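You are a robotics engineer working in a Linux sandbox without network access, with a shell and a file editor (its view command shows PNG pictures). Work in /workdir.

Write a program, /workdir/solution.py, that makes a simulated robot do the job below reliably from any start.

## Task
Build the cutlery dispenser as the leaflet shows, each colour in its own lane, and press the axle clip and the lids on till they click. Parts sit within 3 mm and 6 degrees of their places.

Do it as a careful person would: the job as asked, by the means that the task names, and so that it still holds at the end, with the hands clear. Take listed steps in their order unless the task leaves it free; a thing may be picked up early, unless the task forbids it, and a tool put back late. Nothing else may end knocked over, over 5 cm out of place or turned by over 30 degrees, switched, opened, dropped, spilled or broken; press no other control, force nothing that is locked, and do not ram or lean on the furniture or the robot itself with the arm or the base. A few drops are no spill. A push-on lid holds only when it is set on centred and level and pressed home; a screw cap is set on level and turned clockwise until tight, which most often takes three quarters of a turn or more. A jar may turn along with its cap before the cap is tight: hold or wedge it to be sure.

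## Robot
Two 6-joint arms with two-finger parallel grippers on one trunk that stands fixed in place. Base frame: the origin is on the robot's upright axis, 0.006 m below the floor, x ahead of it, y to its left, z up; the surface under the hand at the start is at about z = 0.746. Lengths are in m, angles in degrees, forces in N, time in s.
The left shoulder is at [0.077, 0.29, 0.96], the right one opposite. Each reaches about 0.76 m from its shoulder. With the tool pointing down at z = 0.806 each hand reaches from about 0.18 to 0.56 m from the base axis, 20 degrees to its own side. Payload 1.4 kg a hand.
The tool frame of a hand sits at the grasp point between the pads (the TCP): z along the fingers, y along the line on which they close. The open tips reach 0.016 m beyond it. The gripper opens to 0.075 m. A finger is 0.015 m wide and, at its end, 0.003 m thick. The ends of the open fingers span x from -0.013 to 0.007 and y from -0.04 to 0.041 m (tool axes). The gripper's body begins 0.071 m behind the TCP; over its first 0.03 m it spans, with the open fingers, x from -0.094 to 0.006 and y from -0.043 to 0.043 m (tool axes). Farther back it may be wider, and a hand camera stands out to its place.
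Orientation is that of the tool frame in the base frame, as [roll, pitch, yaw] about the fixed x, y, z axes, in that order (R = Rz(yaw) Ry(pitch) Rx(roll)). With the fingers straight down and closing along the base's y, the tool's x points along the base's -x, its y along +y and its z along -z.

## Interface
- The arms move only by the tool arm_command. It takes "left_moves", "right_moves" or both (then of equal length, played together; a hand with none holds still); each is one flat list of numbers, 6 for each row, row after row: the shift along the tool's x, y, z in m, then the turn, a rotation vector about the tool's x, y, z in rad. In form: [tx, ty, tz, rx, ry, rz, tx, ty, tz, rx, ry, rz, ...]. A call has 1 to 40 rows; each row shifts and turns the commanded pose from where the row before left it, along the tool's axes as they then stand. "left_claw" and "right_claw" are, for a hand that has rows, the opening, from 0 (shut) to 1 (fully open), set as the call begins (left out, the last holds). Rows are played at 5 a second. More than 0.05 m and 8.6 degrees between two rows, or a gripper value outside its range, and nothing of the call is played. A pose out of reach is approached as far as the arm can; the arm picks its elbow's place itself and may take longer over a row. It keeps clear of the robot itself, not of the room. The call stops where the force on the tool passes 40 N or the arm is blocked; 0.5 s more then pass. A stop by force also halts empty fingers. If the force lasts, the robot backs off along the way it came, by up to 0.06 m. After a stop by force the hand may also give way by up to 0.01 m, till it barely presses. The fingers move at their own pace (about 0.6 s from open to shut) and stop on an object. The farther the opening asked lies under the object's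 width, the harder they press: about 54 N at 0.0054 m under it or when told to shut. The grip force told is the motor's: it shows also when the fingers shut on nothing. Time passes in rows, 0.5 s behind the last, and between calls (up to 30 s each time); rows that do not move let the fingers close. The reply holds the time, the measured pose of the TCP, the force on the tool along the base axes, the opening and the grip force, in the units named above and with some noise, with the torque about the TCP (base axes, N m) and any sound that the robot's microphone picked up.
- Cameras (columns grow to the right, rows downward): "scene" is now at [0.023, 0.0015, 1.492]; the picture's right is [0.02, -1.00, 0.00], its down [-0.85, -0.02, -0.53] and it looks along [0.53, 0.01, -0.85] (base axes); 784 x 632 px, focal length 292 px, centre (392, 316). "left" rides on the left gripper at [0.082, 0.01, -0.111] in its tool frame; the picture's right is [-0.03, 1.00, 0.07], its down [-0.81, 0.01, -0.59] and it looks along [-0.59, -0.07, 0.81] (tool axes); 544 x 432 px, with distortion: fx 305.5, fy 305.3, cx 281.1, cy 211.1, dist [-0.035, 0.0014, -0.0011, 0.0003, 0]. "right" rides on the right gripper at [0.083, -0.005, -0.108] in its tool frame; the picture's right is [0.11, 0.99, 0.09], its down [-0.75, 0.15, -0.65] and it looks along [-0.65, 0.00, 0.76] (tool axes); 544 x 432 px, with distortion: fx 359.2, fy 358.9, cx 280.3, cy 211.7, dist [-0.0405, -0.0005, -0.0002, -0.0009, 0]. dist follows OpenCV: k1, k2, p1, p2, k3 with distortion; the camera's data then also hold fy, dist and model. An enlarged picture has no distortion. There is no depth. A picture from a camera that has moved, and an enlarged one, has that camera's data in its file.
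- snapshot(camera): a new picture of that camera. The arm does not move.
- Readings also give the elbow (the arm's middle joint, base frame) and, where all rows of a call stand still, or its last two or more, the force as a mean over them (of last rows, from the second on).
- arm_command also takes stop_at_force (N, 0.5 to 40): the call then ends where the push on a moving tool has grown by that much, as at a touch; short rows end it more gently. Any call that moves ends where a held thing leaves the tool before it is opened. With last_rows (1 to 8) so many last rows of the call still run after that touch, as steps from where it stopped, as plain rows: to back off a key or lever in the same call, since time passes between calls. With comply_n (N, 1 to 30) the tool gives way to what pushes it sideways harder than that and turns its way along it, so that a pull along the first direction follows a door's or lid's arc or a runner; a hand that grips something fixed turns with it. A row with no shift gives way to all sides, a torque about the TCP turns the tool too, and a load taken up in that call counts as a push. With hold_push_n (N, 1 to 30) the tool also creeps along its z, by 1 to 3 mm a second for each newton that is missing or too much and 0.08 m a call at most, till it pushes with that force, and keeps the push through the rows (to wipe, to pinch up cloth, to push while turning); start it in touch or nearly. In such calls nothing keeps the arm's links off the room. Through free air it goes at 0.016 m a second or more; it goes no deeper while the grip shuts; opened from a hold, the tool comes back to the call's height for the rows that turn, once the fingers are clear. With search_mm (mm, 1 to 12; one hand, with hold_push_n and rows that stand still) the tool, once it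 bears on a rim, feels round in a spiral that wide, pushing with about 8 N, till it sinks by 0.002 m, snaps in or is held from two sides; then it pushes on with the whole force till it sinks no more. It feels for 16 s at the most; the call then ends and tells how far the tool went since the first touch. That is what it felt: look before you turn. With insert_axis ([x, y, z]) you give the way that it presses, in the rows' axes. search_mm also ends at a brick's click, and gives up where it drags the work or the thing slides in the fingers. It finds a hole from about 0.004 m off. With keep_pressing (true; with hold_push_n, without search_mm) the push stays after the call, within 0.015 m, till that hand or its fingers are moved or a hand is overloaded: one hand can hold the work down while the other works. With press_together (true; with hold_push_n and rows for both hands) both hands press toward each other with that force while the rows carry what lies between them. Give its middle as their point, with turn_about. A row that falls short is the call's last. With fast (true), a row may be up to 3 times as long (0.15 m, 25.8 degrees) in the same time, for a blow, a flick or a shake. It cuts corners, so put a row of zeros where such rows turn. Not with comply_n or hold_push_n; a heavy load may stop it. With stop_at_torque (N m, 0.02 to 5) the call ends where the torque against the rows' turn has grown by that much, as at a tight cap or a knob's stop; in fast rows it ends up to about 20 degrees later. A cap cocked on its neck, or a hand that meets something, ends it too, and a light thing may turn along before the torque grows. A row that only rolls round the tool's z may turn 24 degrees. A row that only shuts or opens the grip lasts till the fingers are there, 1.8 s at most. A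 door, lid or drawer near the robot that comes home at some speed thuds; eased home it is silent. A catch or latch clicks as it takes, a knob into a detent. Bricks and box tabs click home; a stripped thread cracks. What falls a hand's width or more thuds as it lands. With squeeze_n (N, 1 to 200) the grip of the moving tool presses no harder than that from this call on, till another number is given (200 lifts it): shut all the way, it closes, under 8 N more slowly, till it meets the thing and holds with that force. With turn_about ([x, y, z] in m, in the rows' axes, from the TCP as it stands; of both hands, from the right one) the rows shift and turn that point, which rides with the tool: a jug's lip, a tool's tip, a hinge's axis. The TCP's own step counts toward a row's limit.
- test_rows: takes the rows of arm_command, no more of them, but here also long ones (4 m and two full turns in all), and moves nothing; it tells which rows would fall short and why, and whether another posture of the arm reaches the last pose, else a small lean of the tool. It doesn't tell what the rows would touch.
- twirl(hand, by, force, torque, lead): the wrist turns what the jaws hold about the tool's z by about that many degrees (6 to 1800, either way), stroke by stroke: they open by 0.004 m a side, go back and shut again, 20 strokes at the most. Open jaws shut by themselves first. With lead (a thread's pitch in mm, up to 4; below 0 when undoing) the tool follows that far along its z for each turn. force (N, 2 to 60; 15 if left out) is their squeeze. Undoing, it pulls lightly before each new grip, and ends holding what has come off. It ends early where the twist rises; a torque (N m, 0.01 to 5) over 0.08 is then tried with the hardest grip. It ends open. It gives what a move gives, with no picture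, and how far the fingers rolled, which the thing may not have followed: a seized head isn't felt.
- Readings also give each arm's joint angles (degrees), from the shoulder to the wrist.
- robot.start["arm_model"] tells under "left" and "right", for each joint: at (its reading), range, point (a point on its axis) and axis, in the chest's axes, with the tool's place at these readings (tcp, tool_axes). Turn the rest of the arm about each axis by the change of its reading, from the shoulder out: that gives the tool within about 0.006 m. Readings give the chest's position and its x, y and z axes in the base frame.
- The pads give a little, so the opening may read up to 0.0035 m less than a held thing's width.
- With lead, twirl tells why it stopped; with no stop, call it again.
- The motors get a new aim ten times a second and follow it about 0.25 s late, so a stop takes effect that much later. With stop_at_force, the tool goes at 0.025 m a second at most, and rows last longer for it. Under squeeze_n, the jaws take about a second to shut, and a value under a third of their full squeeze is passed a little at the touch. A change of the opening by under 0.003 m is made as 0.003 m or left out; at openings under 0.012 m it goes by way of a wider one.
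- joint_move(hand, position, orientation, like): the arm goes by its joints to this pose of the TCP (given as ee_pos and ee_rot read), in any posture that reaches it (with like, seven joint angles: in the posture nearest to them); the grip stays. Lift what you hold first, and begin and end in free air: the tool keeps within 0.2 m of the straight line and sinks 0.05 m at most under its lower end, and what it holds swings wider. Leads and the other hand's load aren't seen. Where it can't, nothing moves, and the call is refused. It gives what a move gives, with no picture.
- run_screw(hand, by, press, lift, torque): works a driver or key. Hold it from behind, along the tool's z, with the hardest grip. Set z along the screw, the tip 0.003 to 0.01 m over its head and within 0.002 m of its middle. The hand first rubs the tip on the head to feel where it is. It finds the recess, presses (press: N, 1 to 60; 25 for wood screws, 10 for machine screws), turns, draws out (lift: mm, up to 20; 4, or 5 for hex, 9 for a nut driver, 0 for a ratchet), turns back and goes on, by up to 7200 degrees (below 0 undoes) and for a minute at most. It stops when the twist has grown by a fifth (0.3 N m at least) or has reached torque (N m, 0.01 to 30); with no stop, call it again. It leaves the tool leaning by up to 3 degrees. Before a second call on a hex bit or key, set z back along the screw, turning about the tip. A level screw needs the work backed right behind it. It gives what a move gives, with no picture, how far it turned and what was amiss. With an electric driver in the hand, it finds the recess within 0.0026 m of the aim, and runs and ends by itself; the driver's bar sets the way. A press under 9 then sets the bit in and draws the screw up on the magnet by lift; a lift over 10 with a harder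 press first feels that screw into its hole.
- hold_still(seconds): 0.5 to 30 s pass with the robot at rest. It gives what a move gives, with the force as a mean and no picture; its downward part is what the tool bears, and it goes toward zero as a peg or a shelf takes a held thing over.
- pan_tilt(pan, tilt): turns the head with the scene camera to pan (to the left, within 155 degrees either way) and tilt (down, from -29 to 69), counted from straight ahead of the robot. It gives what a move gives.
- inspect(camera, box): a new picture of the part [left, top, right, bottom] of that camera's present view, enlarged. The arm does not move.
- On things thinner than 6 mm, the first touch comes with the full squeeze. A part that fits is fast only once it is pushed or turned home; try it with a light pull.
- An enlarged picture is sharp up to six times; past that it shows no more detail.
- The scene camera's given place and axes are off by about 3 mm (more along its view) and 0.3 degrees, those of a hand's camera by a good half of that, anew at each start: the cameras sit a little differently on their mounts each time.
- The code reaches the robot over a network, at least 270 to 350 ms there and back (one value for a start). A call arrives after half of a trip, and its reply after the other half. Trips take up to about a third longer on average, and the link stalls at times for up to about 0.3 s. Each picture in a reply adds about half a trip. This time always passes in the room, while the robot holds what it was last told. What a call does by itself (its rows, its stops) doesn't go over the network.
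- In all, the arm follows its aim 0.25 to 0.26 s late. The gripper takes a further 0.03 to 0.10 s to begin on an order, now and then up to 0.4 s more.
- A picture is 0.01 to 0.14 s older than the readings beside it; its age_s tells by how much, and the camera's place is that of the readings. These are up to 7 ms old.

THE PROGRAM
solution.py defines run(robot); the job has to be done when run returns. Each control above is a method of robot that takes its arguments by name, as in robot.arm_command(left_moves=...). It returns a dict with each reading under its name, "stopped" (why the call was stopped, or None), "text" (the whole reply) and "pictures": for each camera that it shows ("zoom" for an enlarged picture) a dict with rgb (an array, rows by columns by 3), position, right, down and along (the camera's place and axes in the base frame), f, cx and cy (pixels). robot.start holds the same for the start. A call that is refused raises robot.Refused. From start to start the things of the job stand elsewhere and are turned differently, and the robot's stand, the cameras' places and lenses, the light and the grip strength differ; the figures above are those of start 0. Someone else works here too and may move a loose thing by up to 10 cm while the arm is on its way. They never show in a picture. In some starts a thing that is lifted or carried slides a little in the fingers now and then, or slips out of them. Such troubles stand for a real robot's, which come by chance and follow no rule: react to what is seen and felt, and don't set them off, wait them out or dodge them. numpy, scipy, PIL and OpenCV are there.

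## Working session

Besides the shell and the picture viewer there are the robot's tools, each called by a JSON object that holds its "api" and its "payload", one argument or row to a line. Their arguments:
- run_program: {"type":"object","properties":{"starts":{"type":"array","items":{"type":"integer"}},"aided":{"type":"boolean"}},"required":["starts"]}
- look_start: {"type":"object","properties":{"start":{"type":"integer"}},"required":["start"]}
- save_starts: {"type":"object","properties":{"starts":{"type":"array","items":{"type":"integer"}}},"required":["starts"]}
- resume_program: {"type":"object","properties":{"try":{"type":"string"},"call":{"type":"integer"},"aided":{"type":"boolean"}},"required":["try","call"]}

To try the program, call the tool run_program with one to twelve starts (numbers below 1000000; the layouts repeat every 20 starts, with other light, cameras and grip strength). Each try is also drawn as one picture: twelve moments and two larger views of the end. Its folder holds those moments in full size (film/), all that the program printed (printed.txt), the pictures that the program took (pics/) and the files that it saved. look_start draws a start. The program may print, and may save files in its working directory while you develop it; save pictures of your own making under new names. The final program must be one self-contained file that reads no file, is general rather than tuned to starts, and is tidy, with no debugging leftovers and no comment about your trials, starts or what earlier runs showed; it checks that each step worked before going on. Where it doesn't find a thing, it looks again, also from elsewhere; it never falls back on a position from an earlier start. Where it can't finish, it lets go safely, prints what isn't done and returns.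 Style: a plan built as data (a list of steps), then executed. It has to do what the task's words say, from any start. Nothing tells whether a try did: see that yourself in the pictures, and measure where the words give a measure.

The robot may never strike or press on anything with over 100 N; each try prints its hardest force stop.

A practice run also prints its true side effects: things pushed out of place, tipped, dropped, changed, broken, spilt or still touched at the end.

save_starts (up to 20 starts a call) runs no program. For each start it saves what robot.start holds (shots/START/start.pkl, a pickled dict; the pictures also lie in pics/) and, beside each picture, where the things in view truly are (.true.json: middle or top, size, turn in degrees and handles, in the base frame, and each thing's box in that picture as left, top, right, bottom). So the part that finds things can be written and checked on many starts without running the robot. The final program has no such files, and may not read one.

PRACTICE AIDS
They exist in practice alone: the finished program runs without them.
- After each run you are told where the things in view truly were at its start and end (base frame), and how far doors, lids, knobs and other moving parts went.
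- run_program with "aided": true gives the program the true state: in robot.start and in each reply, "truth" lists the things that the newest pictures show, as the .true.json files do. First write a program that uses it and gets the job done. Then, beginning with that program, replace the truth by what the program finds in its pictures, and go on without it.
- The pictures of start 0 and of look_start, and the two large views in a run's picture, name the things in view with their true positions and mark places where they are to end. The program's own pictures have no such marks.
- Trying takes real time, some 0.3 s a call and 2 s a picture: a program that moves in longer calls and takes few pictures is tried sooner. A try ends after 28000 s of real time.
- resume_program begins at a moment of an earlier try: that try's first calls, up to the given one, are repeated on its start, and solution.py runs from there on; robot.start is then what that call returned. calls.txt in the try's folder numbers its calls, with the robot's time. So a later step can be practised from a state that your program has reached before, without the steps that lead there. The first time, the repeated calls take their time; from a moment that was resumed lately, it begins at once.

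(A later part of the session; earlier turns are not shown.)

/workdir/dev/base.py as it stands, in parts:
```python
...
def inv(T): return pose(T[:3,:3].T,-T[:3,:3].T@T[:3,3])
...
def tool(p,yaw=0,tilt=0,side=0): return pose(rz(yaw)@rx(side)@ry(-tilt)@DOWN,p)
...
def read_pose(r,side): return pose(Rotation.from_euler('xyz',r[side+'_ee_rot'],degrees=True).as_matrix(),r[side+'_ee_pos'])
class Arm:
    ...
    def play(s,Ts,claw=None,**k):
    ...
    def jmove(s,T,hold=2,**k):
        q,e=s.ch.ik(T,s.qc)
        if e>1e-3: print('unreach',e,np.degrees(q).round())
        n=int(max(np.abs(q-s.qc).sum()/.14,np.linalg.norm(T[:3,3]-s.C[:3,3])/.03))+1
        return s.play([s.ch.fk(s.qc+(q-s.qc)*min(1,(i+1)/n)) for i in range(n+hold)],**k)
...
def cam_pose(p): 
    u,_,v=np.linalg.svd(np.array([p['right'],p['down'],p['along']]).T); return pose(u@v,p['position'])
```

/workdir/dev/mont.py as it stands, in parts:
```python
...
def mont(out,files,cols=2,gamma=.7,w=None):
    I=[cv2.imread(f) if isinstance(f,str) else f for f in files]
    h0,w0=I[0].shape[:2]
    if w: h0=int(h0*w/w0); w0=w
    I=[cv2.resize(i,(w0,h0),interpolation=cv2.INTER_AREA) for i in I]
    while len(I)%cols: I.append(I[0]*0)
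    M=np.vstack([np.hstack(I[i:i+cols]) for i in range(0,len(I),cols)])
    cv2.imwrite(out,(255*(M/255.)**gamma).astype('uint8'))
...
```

{"api": "run_program", "payload": {
  "starts": [4,14,11,6],
  "aided": true
}}

```text
start 4: the program ran to its end; ended at 410 s after 160 calls; force stops 0; side effects: none; picture: runs/008_start4/film.png
truly, at the start (base frame, m): dispenser stand middle [0.625, -0.034, 0.778], turned -96.0 degrees; catch tray middle [0.337, -0.259, 0.76], turned 88.0 degrees; green lever middle [0.434, 0.347, 0.765], turned -100.0 degrees; green magazine middle [0.606, 0.308, 0.801], turned 79.0 degrees; orange lever middle [0.422, 0.243, 0.765], turned -127.0 degrees; orange magazine middle [0.583, 0.244, 0.801], turned 87.0 degrees; blue lever middle [0.411, 0.175, 0.765], turned -89.0 degrees; blue magazine middle [0.577, 0.17, 0.801], turned 83.0 degrees; lever axle middle [0.398, -0.288, 0.765], turned 178.0 degrees; green magazine lid middle [0.521, -0.218, 0.757], turned 89.0 degrees; orange magazine lid middle [0.507, -0.299, 0.757], turned 83.0 degrees; blue magazine lid middle [0.524, -0.375, 0.757], turned 85.0 degrees; axle clip middle [0.33, -0.365, 0.769], turned 91.0 degrees; axle board middle [0.458, -0.29, 0.754], turned -92.0 degrees; magazine board middle [0.528, 0.244, 0.749], turned -101.0 degrees
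truly, at the end (base frame, m): dispenser stand middle [0.625, -0.034, 0.778], turned -96.0 degrees; catch tray middle [0.337, -0.259, 0.76], turned 88.0 degrees; green lever middle [0.434, 0.347, 0.765], turned -100.0 degrees; green magazine middle [0.606, 0.308, 0.801], turned 79.0 degrees; orange lever middle [0.422, 0.243, 0.765], turned -127.0 degrees; orange magazine middle [0.583, 0.244, 0.801], turned 87.0 degrees; blue lever middle [0.411, 0.175, 0.765], turned -89.0 degrees; blue magazine middle [0.577, 0.17, 0.801], turned 83.0 degrees; lever axle middle [0.398, -0.288, 0.765], turned 178.0 degrees; green magazine lid middle [0.521, -0.218, 0.757], turned 89.0 degrees; orange magazine lid middle [0.507, -0.299, 0.757], turned 83.0 degrees; blue magazine lid middle [0.524, -0.375, 0.757], turned 85.0 degrees; axle clip middle [0.33, -0.365, 0.769], turned 91.0 degrees; axle board middle [0.458, -0.29, 0.754], turned -92.0 degrees; magazine board middle [0.528, 0.244, 0.749], turned -101.0 degrees
unreach 0.004173870962246455 [ 51.  46.  44.  88. 112.  69.]
unreach 0.004173843155316353 [ 51.  46.  44.  88. 112.  69.]

start 14: the program ran to its end; ended at 400 s after 176 calls; force stops 0; side effects: none; picture: runs/008_start14/film.png
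truly, at the start (base frame, m): dispenser stand middle [0.528, -0.128, 0.788], turned -99.0 degrees; catch tray middle [0.375, -0.356, 0.767], turned 78.0 degrees; green lever middle [0.391, 0.256, 0.772], turned -112.0 degrees; green magazine middle [0.541, 0.177, 0.814], turned 82.0 degrees; orange lever middle [0.393, 0.184, 0.772], turned -107.0 degrees; orange magazine middle [0.55, 0.087, 0.814], turned -91.0 degrees; blue lever middle [0.387, 0.098, 0.772], turned -89.0 degrees; blue magazine middle [0.538, 0.253, 0.814], turned 73.0 degrees; lever axle middle [0.426, -0.392, 0.774], turned 171.0 degrees; green magazine lid middle [0.549, -0.42, 0.764], turned -101.0 degrees; orange magazine lid middle [0.587, -0.312, 0.764], turned 82.0 degrees; blue magazine lid middle [0.54, -0.512, 0.764], turned 80.0 degrees; axle clip middle [0.356, -0.474, 0.778], turned 71.0 degrees; axle board middle [0.494, -0.402, 0.761], turned -99.0 degrees; magazine board middle [0.493, 0.192, 0.754], turned -92.0 degrees
truly, at the end (base frame, m): dispenser stand middle [0.528, -0.128, 0.788], turned -99.0 degrees; catch tray middle [0.375, -0.356, 0.767], turned 78.0 degrees; green lever middle [0.391, 0.256, 0.772], turned -112.0 degrees; green magazine middle [0.541, 0.177, 0.814], turned 82.0 degrees; orange lever middle [0.393, 0.184, 0.772], turned -107.0 degrees; orange magazine middle [0.55, 0.087, 0.814], turned -91.0 degrees; blue lever middle [0.387, 0.098, 0.772], turned -89.0 degrees; blue magazine middle [0.538, 0.253, 0.814], turned 73.0 degrees; lever axle middle [0.426, -0.392, 0.774], turned 171.0 degrees; green magazine lid middle [0.549, -0.42, 0.764], turned -101.0 degrees; orange magazine lid middle [0.587, -0.312, 0.764], turned 82.0 degrees; blue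 magazine lid middle [0.54, -0.512, 0.764], turned 80.0 degrees; axle clip middle [0.356, -0.474, 0.778], turned 71.0 degrees; axle board middle [0.494, -0.402, 0.761], turned -99.0 degrees; magazine board middle [0.493, 0.192, 0.754], turned -92.0 degrees
unreach 0.016629431693763963 [ 30.  46.  45.  88.  85. -48.]
unreach 0.016629373474185197 [ 30.  46.  45.  88.  85. -48.]

start 11: the program ran to its end; ended at 437 s after 169 calls; force stops 0; side effects: none; picture: runs/008_start11/film.png
truly, at the start (base frame, m): dispenser stand middle [0.545, 0.009, 0.781], turned -96.0 degrees; catch tray middle [0.409, -0.197, 0.763], turned 65.0 degrees; green lever middle [0.415, 0.209, 0.769], turned -83.0 degrees; green magazine middle [0.562, 0.401, 0.805], turned -89.0 degrees; orange lever middle [0.372, 0.359, 0.769], turned -76.0 degrees; orange magazine middle [0.589, 0.32, 0.805], turned -92.0 degrees; blue lever middle [0.385, 0.287, 0.769], turned -76.0 degrees; blue magazine middle [0.589, 0.233, 0.805], turned 93.0 degrees; lever axle middle [0.453, -0.247, 0.769], turned 155.0 degrees; green magazine lid middle [0.567, -0.302, 0.76], turned 69.0 degrees; orange magazine lid middle [0.534, -0.36, 0.76], turned 68.0 degrees; blue magazine lid middle [0.586, -0.223, 0.76], turned -119.0 degrees; axle clip middle [0.356, -0.31, 0.772], turned -116.0 degrees; axle board middle [0.507, -0.272, 0.757], turned -115.0 degrees; magazine board middle [0.508, 0.306, 0.753], turned -76.0 degrees
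truly, at the end (base frame, m): dispenser stand middle [0.545, 0.009, 0.781], turned -96.0 degrees; catch tray middle [0.409, -0.197, 0.763], turned 65.0 degrees; green lever middle [0.415, 0.209, 0.769], turned -83.0 degrees; green magazine middle [0.562, 0.401, 0.805], turned -89.0 degrees; orange lever middle [0.372, 0.359, 0.769], turned -76.0 degrees; orange magazine middle [0.589, 0.32, 0.805], turned -92.0 degrees; blue lever middle [0.385, 0.287, 0.769], turned -76.0 degrees; blue magazine middle [0.589, 0.233, 0.805], turned 93.0 degrees; lever axle middle [0.453, -0.247, 0.769], turned 155.0 degrees; green magazine lid middle [0.567, -0.302, 0.76], turned 69.0 degrees; orange magazine lid middle [0.534, -0.36, 0.76], turned 68.0 degrees; blue magazine lid middle [0.586, -0.223, 0.76], turned -119.0 degrees; axle clip middle [0.356, -0.31, 0.772], turned -116.0 degrees; magazine board middle [0.508, 0.306, 0.753], turned -76.0 degrees; axle board middle [0.507, -0.272, 0.757], turned -115.0 degrees

start 6: the program ran to its end; ended at 417 s after 168 calls; force stops 0; side effects: none; picture: runs/008_start6/film.png
truly, at the start (base frame, m): dispenser stand middle [0.573, 0.056, 0.776], turned -85.0 degrees; catch tray middle [0.387, -0.194, 0.756], turned 85.0 degrees; green lever middle [0.388, 0.263, 0.763], turned -74.0 degrees; green magazine middle [0.553, 0.25, 0.801], turned -74.0 degrees; orange lever middle [0.382, 0.397, 0.763], turned -66.0 degrees; orange magazine middle [0.548, 0.413, 0.801], turned -95.0 degrees; blue lever middle [0.389, 0.323, 0.763], turned -73.0 degrees; blue magazine middle [0.537, 0.337, 0.801], turned 86.0 degrees; lever axle middle [0.45, -0.229, 0.762], turned 175.0 degrees; green magazine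 lid middle [0.575, -0.319, 0.753], turned -104.0 degrees; orange magazine lid middle [0.582, -0.241, 0.753], turned 85.0 degrees; blue magazine lid middle [0.578, -0.169, 0.753], turned -97.0 degrees; axle clip middle [0.368, -0.313, 0.766], turned -80.0 degrees; magazine board middle [0.498, 0.337, 0.745], turned -86.0 degrees; axle board middle [0.515, -0.235, 0.75], turned -95.0 degrees
truly, at the end (base frame, m): dispenser stand middle [0.573, 0.056, 0.776], turned -85.0 degrees; catch tray middle [0.387, -0.194, 0.756], turned 85.0 degrees; green lever middle [0.388, 0.263, 0.763], turned -74.0 degrees; green magazine middle [0.553, 0.25, 0.801], turned -74.0 degrees; orange lever middle [0.382, 0.397, 0.763], turned -66.0 degrees; orange magazine middle [0.548, 0.413, 0.801], turned -95.0 degrees; blue lever middle [0.389, 0.323, 0.763], turned -73.0 degrees; blue magazine middle [0.537, 0.337, 0.801], turned 86.0 degrees; lever axle middle [0.45, -0.229, 0.762], turned 175.0 degrees; green magazine lid middle [0.575, -0.319, 0.753], turned -104.0 degrees; orange magazine lid middle [0.582, -0.241, 0.753], turned 85.0 degrees; blue magazine lid middle [0.578, -0.169, 0.753], turned -97.0 degrees; axle clip middle [0.368, -0.313, 0.766], turned -80.0 degrees; magazine board middle [0.498, 0.337, 0.745], turned -86.0 degrees; axle board middle [0.515, -0.235, 0.75], turned -95.0 degrees
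unreach 0.031061022041399024 [ 38.  53.  32.  88. 104.  31.]
unreach 0.03105957489558907 [ 38.  53.  32.  88. 104.  31.]
unreach 0.03482286633133626 [ 53.  33.  61.  88. 133. 113.]
```

```bash
cd /workdir; cat > dev/e3.py <<'E'
def run(robot):
    A={s:Arm(robot,s) for s in ('left','right')}
    X={s:inv(A[s].T)@cam_pose(robot.start['pictures'][s]) for s in A}
    out=[]
    def snap(s):
        r=A[s].play([A[s].C]*3)
        f=robot.snapshot(camera=s)['pictures'][s]
        z=robot.inspect(camera='scene',box=[300,200,520,400])['pictures']['zoom']
        out.append(dict(r=r,pic=f,zoom=z))
    A['left'].jmove(tool((.36,.17,.98),-80,45))
    A['right'].jmove(tool((.33,-.03,.90),0,0)); snap('left')
    A['right'].jmove(tool((.33,-.0,.90),-45,0)); snap('left')
    A['right'].jmove(tool((.36,-.0,.90),-70,0)); snap('left')
    A['right'].jmove(tool((.36,-.0,.90),-70,0),claw=0,hold=5); snap('left')
    A['right'].jmove(tool((.36,-.08,.90),90,0),claw=.6); snap('left')
    A['right'].jmove(tool((.36,-.02,.95),90,45)); snap('left')
    pickle.dump(dict(start=dict(robot.start),views=out),open('z.pkl','wb'))
E
cat dev/base.py dev/e3.py > solution.py
```

```text
(no output)
```

{"api": "run_program", "payload": {
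  "starts": [3]
}}

```text
start 3: the program ran to its end; ended at 44 s after 25 calls; force stops 0; side effects: none; picture: runs/009_start3/film.png
truly, at the start (base frame, m): dispenser stand middle [0.54, -0.014, 0.788], turned -93.0 degrees; catch tray middle [0.371, -0.287, 0.767], turned 92.0 degrees; green lever middle [0.383, 0.203, 0.772], turned -115.0 degrees; green magazine middle [0.573, 0.356, 0.813], turned 78.0 degrees; orange lever middle [0.372, 0.271, 0.772], turned -106.0 degrees; orange magazine middle [0.57, 0.266, 0.813], turned 81.0 degrees; blue lever middle [0.382, 0.369, 0.772], turned -97.0 degrees; blue magazine middle [0.547, 0.184, 0.813], turned -86.0 degrees; lever axle middle [0.442, -0.315, 0.773], turned -178.0 degrees; green magazine lid middle [0.569, -0.401, 0.764], turned 83.0 degrees; orange magazine lid middle [0.575, -0.225, 0.764], turned 99.0 degrees; blue magazine lid middle [0.587, -0.313, 0.764], turned 94.0 degrees; axle clip middle [0.376, -0.43, 0.778], turned 92.0 degrees; magazine board middle [0.498, 0.268, 0.754], turned -95.0 degrees; axle board middle [0.51, -0.312, 0.761], turned -88.0 degrees
truly, at the end (base frame, m): dispenser stand middle [0.54, -0.014, 0.788], turned -93.0 degrees; catch tray middle [0.371, -0.287, 0.767], turned 92.0 degrees; green lever middle [0.383, 0.203, 0.772], turned -115.0 degrees; green magazine middle [0.573, 0.356, 0.813], turned 78.0 degrees; orange lever middle [0.372, 0.271, 0.772], turned -106.0 degrees; orange magazine middle [0.57, 0.266, 0.813], turned 81.0 degrees; blue lever middle [0.382, 0.369, 0.772], turned -97.0 degrees; blue magazine middle [0.547, 0.184, 0.813], turned -86.0 degrees; lever axle middle [0.442, -0.315, 0.773], turned -178.0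 degrees; green magazine lid middle [0.569, -0.401, 0.764], turned 83.0 degrees; orange magazine lid middle [0.575, -0.225, 0.764], turned 99.0 degrees; blue magazine lid middle [0.587, -0.313, 0.764], turned 94.0 degrees; axle clip middle [0.376, -0.43, 0.778], turned 92.0 degrees; magazine board middle [0.498, 0.268, 0.754], turned -95.0 degrees; axle board middle [0.51, -0.312, 0.761], turned -88.0 degrees
```

```bash
cd /workdir/dev; python3 -c "
from base import *; from mont import mont
Z=pickle.load(open('../runs/009_start3/z.pkl','rb'))
mont('../tmp/a.png',[v['pic']['rgb'][::-1,::-1,::-1] for v in Z['views']]+[v['zoom']['rgb'][...,::-1] for v in Z['views']],3,.55)
for v in Z['views']: print(v['r']['left_ee_pos'],v['r']['right_ee_pos'],v['r']['right_ee_rot'])
"
```

```text
[0.3617, 0.173, 0.9775] [0.3246, -0.0338, 0.9041] [179.9, -0.7, -179.4]
[0.3617, 0.173, 0.9775] [0.3302, -0.0017, 0.8956] [-179.0, -0.5, 135.6]
[0.3617, 0.173, 0.9775] [0.3548, -0.0017, 0.8952] [-178.8, 0.0, 111.0]
[0.3617, 0.173, 0.9775] [0.3549, -0.0016, 0.8952] [-178.8, 0.0, 110.8]
[0.3617, 0.173, 0.9775] [0.359, -0.0824, 0.8932] [178.7, -0.7, -90.9]
[0.3617, 0.173, 0.9775] [0.3598, -0.0211, 0.9437] [179.0, 43.6, -90.8]
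```

View /workdir/tmp/a.png

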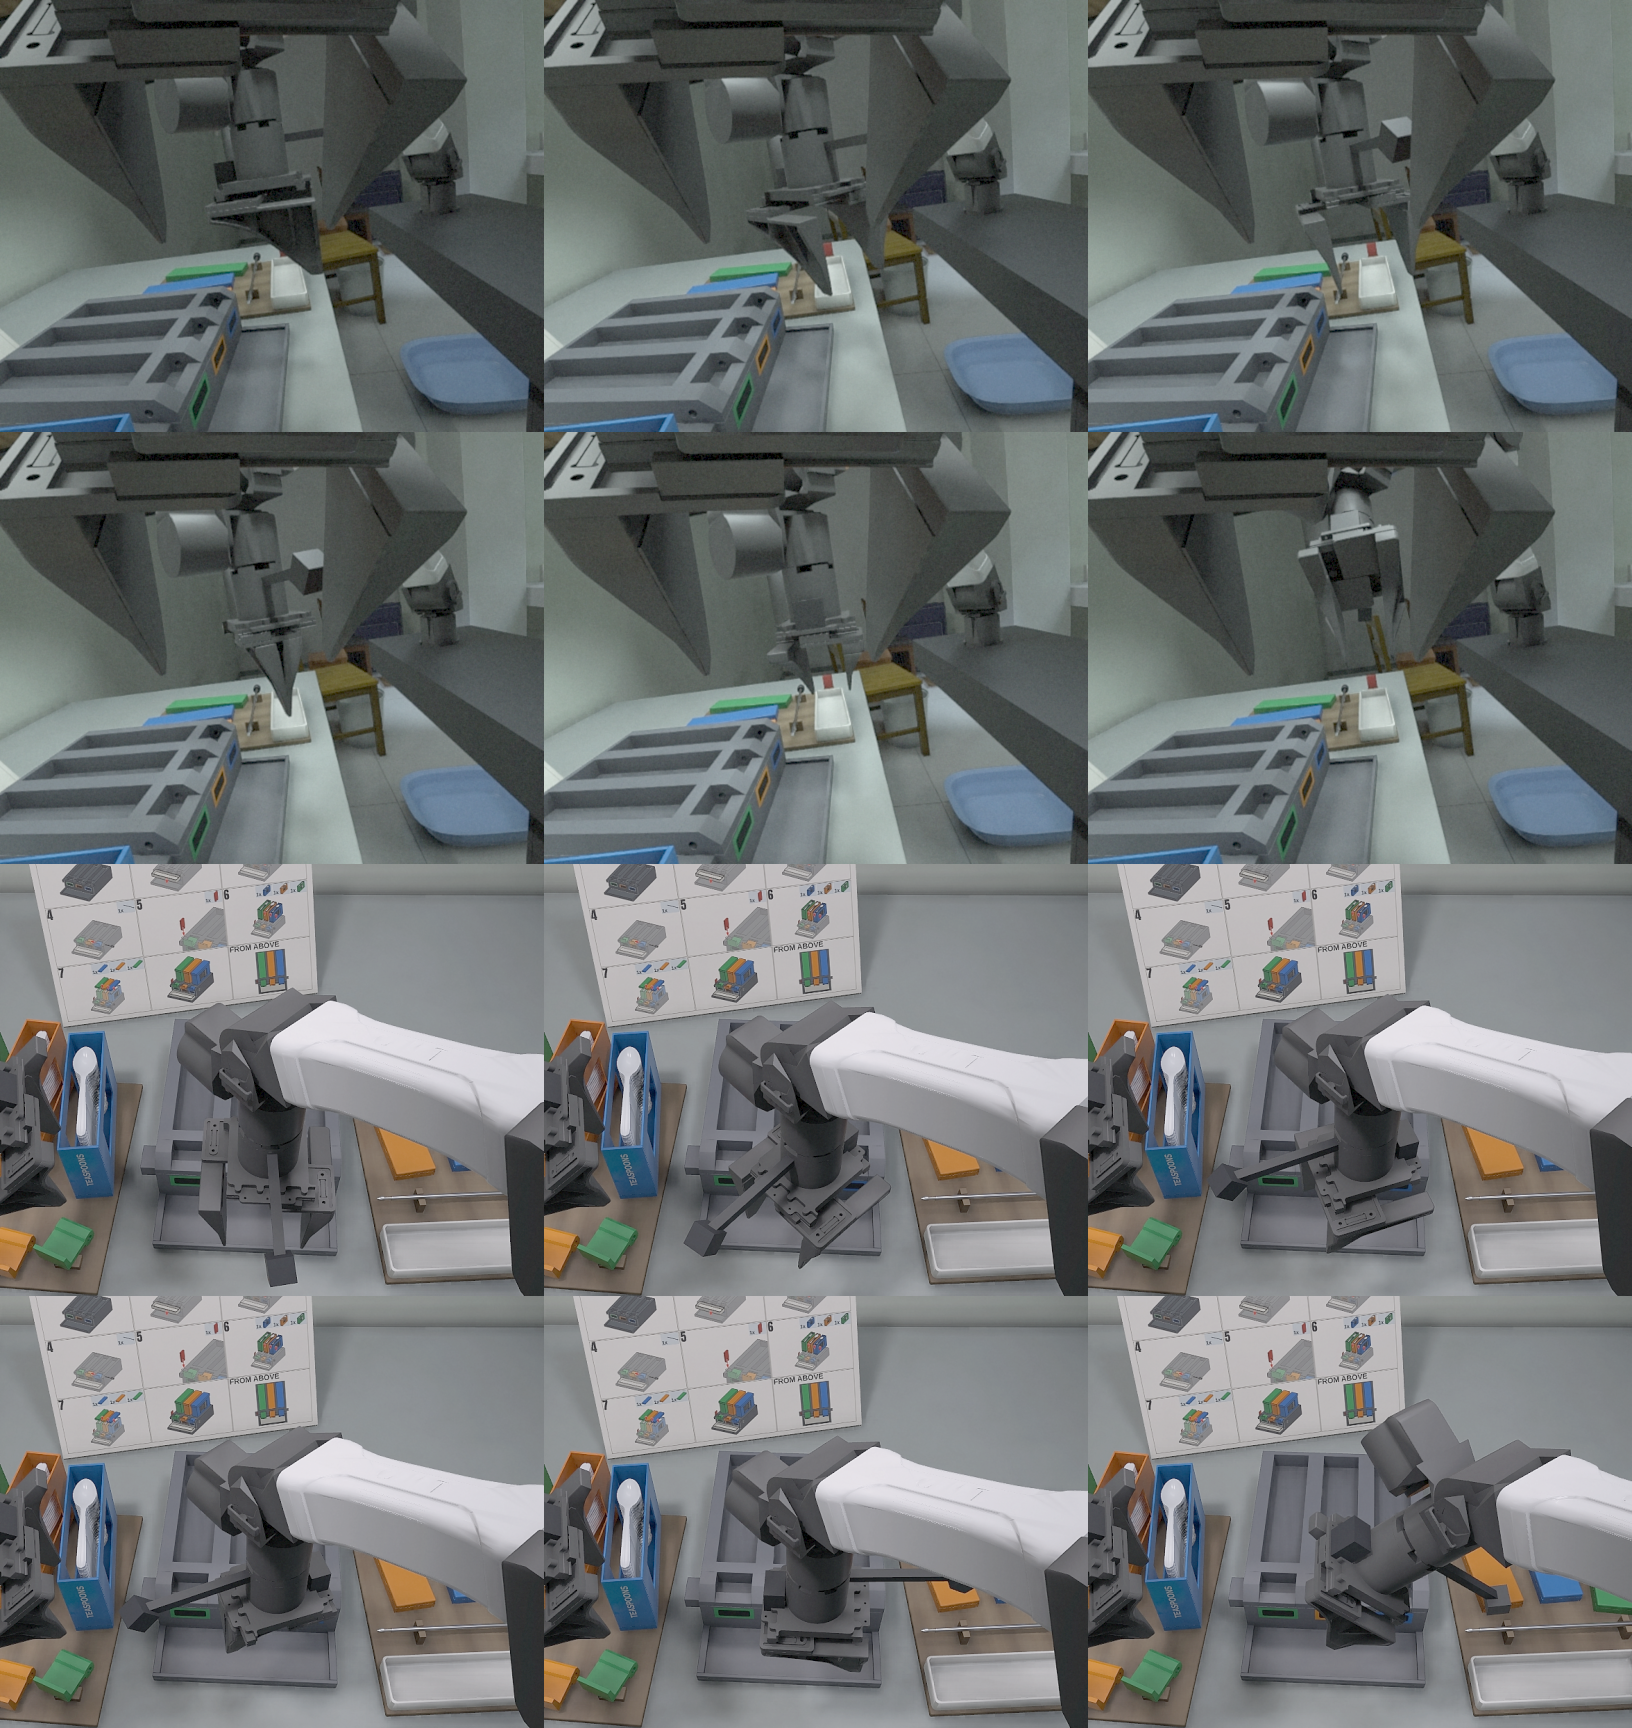

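```bash
cd /workdir/dev; cat > fing.py <<'E'
from base import *; from mont import mont
import glob
def undist(p):
    K=np.array([[p['f'],0,p['cx']],[0,p['fy'],p['cy']],[0,0,1]]); K2=K.copy();K2[1,1]=p['f']
    return cv2.undistort(p['rgb'],K,np.array(p['dist']),None,K2)
out=[];raw=[]
for f in sorted(glob.glob('../runs/00[78]*/z.pkl'))[:3]:
  Z=pickle.load(open(f,'rb'))
  for s in ('left','right'):
    V=[v for v in Z['views'] if v['side']==s]
    p=V[0]['pic']; X=inv(read_pose(V[0]['r'],s))@cam_pose(p)
    print(s,X[:3,3].round(4),X[:3,2].round(2),p['f'],[v['r'][s+'_gripper_width'] for v in Z['fingers'] if v['side']==s])
    im=np.mean([undist(v['pic']) for v in V],0).astype('uint8')
    for sg in (-1,1):
        x,z=np.meshgrid(np.arange(-80,20,.25),np.arange(-75,25,.25))
        P=np.stack([x,np.full_like(x,37.5*sg),z],-1)/1000; P=(P-X[:3,3])@X[:3,:3]
        o=cv2.remap(im,(P[...,0]/P[...,2]*p['f']+p['cx']).astype('f4'),(P[...,1]/P[...,2]*p['f']+p['cy']).astype('f4'),1)[...,::-1].copy()
        o[20::40,::4]=(0,255,255); o[::4,0::40]=(0,255,255); cv2.circle(o,(320,300),4,(0,0,255),-1)
        out.append(o)
mont('../tmp/a.png',out,4,.6)
E
python3 fing.py
```

```text
left [ 0.0792  0.0052 -0.1091] [-0.54 -0.12  0.83] 309.6 [0.0501, 0.023, 0.006, 0.0]
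right [ 0.0814 -0.0107 -0.1109] [-0.59  0.07  0.81] 322.9 [0.0501, 0.023, 0.006, 0.0]
left [ 0.0805  0.0116 -0.1076] [-0.56 -0.09  0.83] 324.7 [0.0499, 0.023, 0.0059, 0.0]
right [ 0.0787 -0.0127 -0.1114] [-0.65  0.12  0.75] 342.4 [0.0499, 0.023, 0.0059, 0.0]
left [ 0.0782  0.0053 -0.1087] [-0.56 -0.04  0.83] 333.3 [0.05, 0.023, 0.0061, 0.0]
right [ 0.0864 -0.003  -0.1093] [-0.66  0.09  0.74] 321.0 [0.05, 0.023, 0.0061, 0.0]
```

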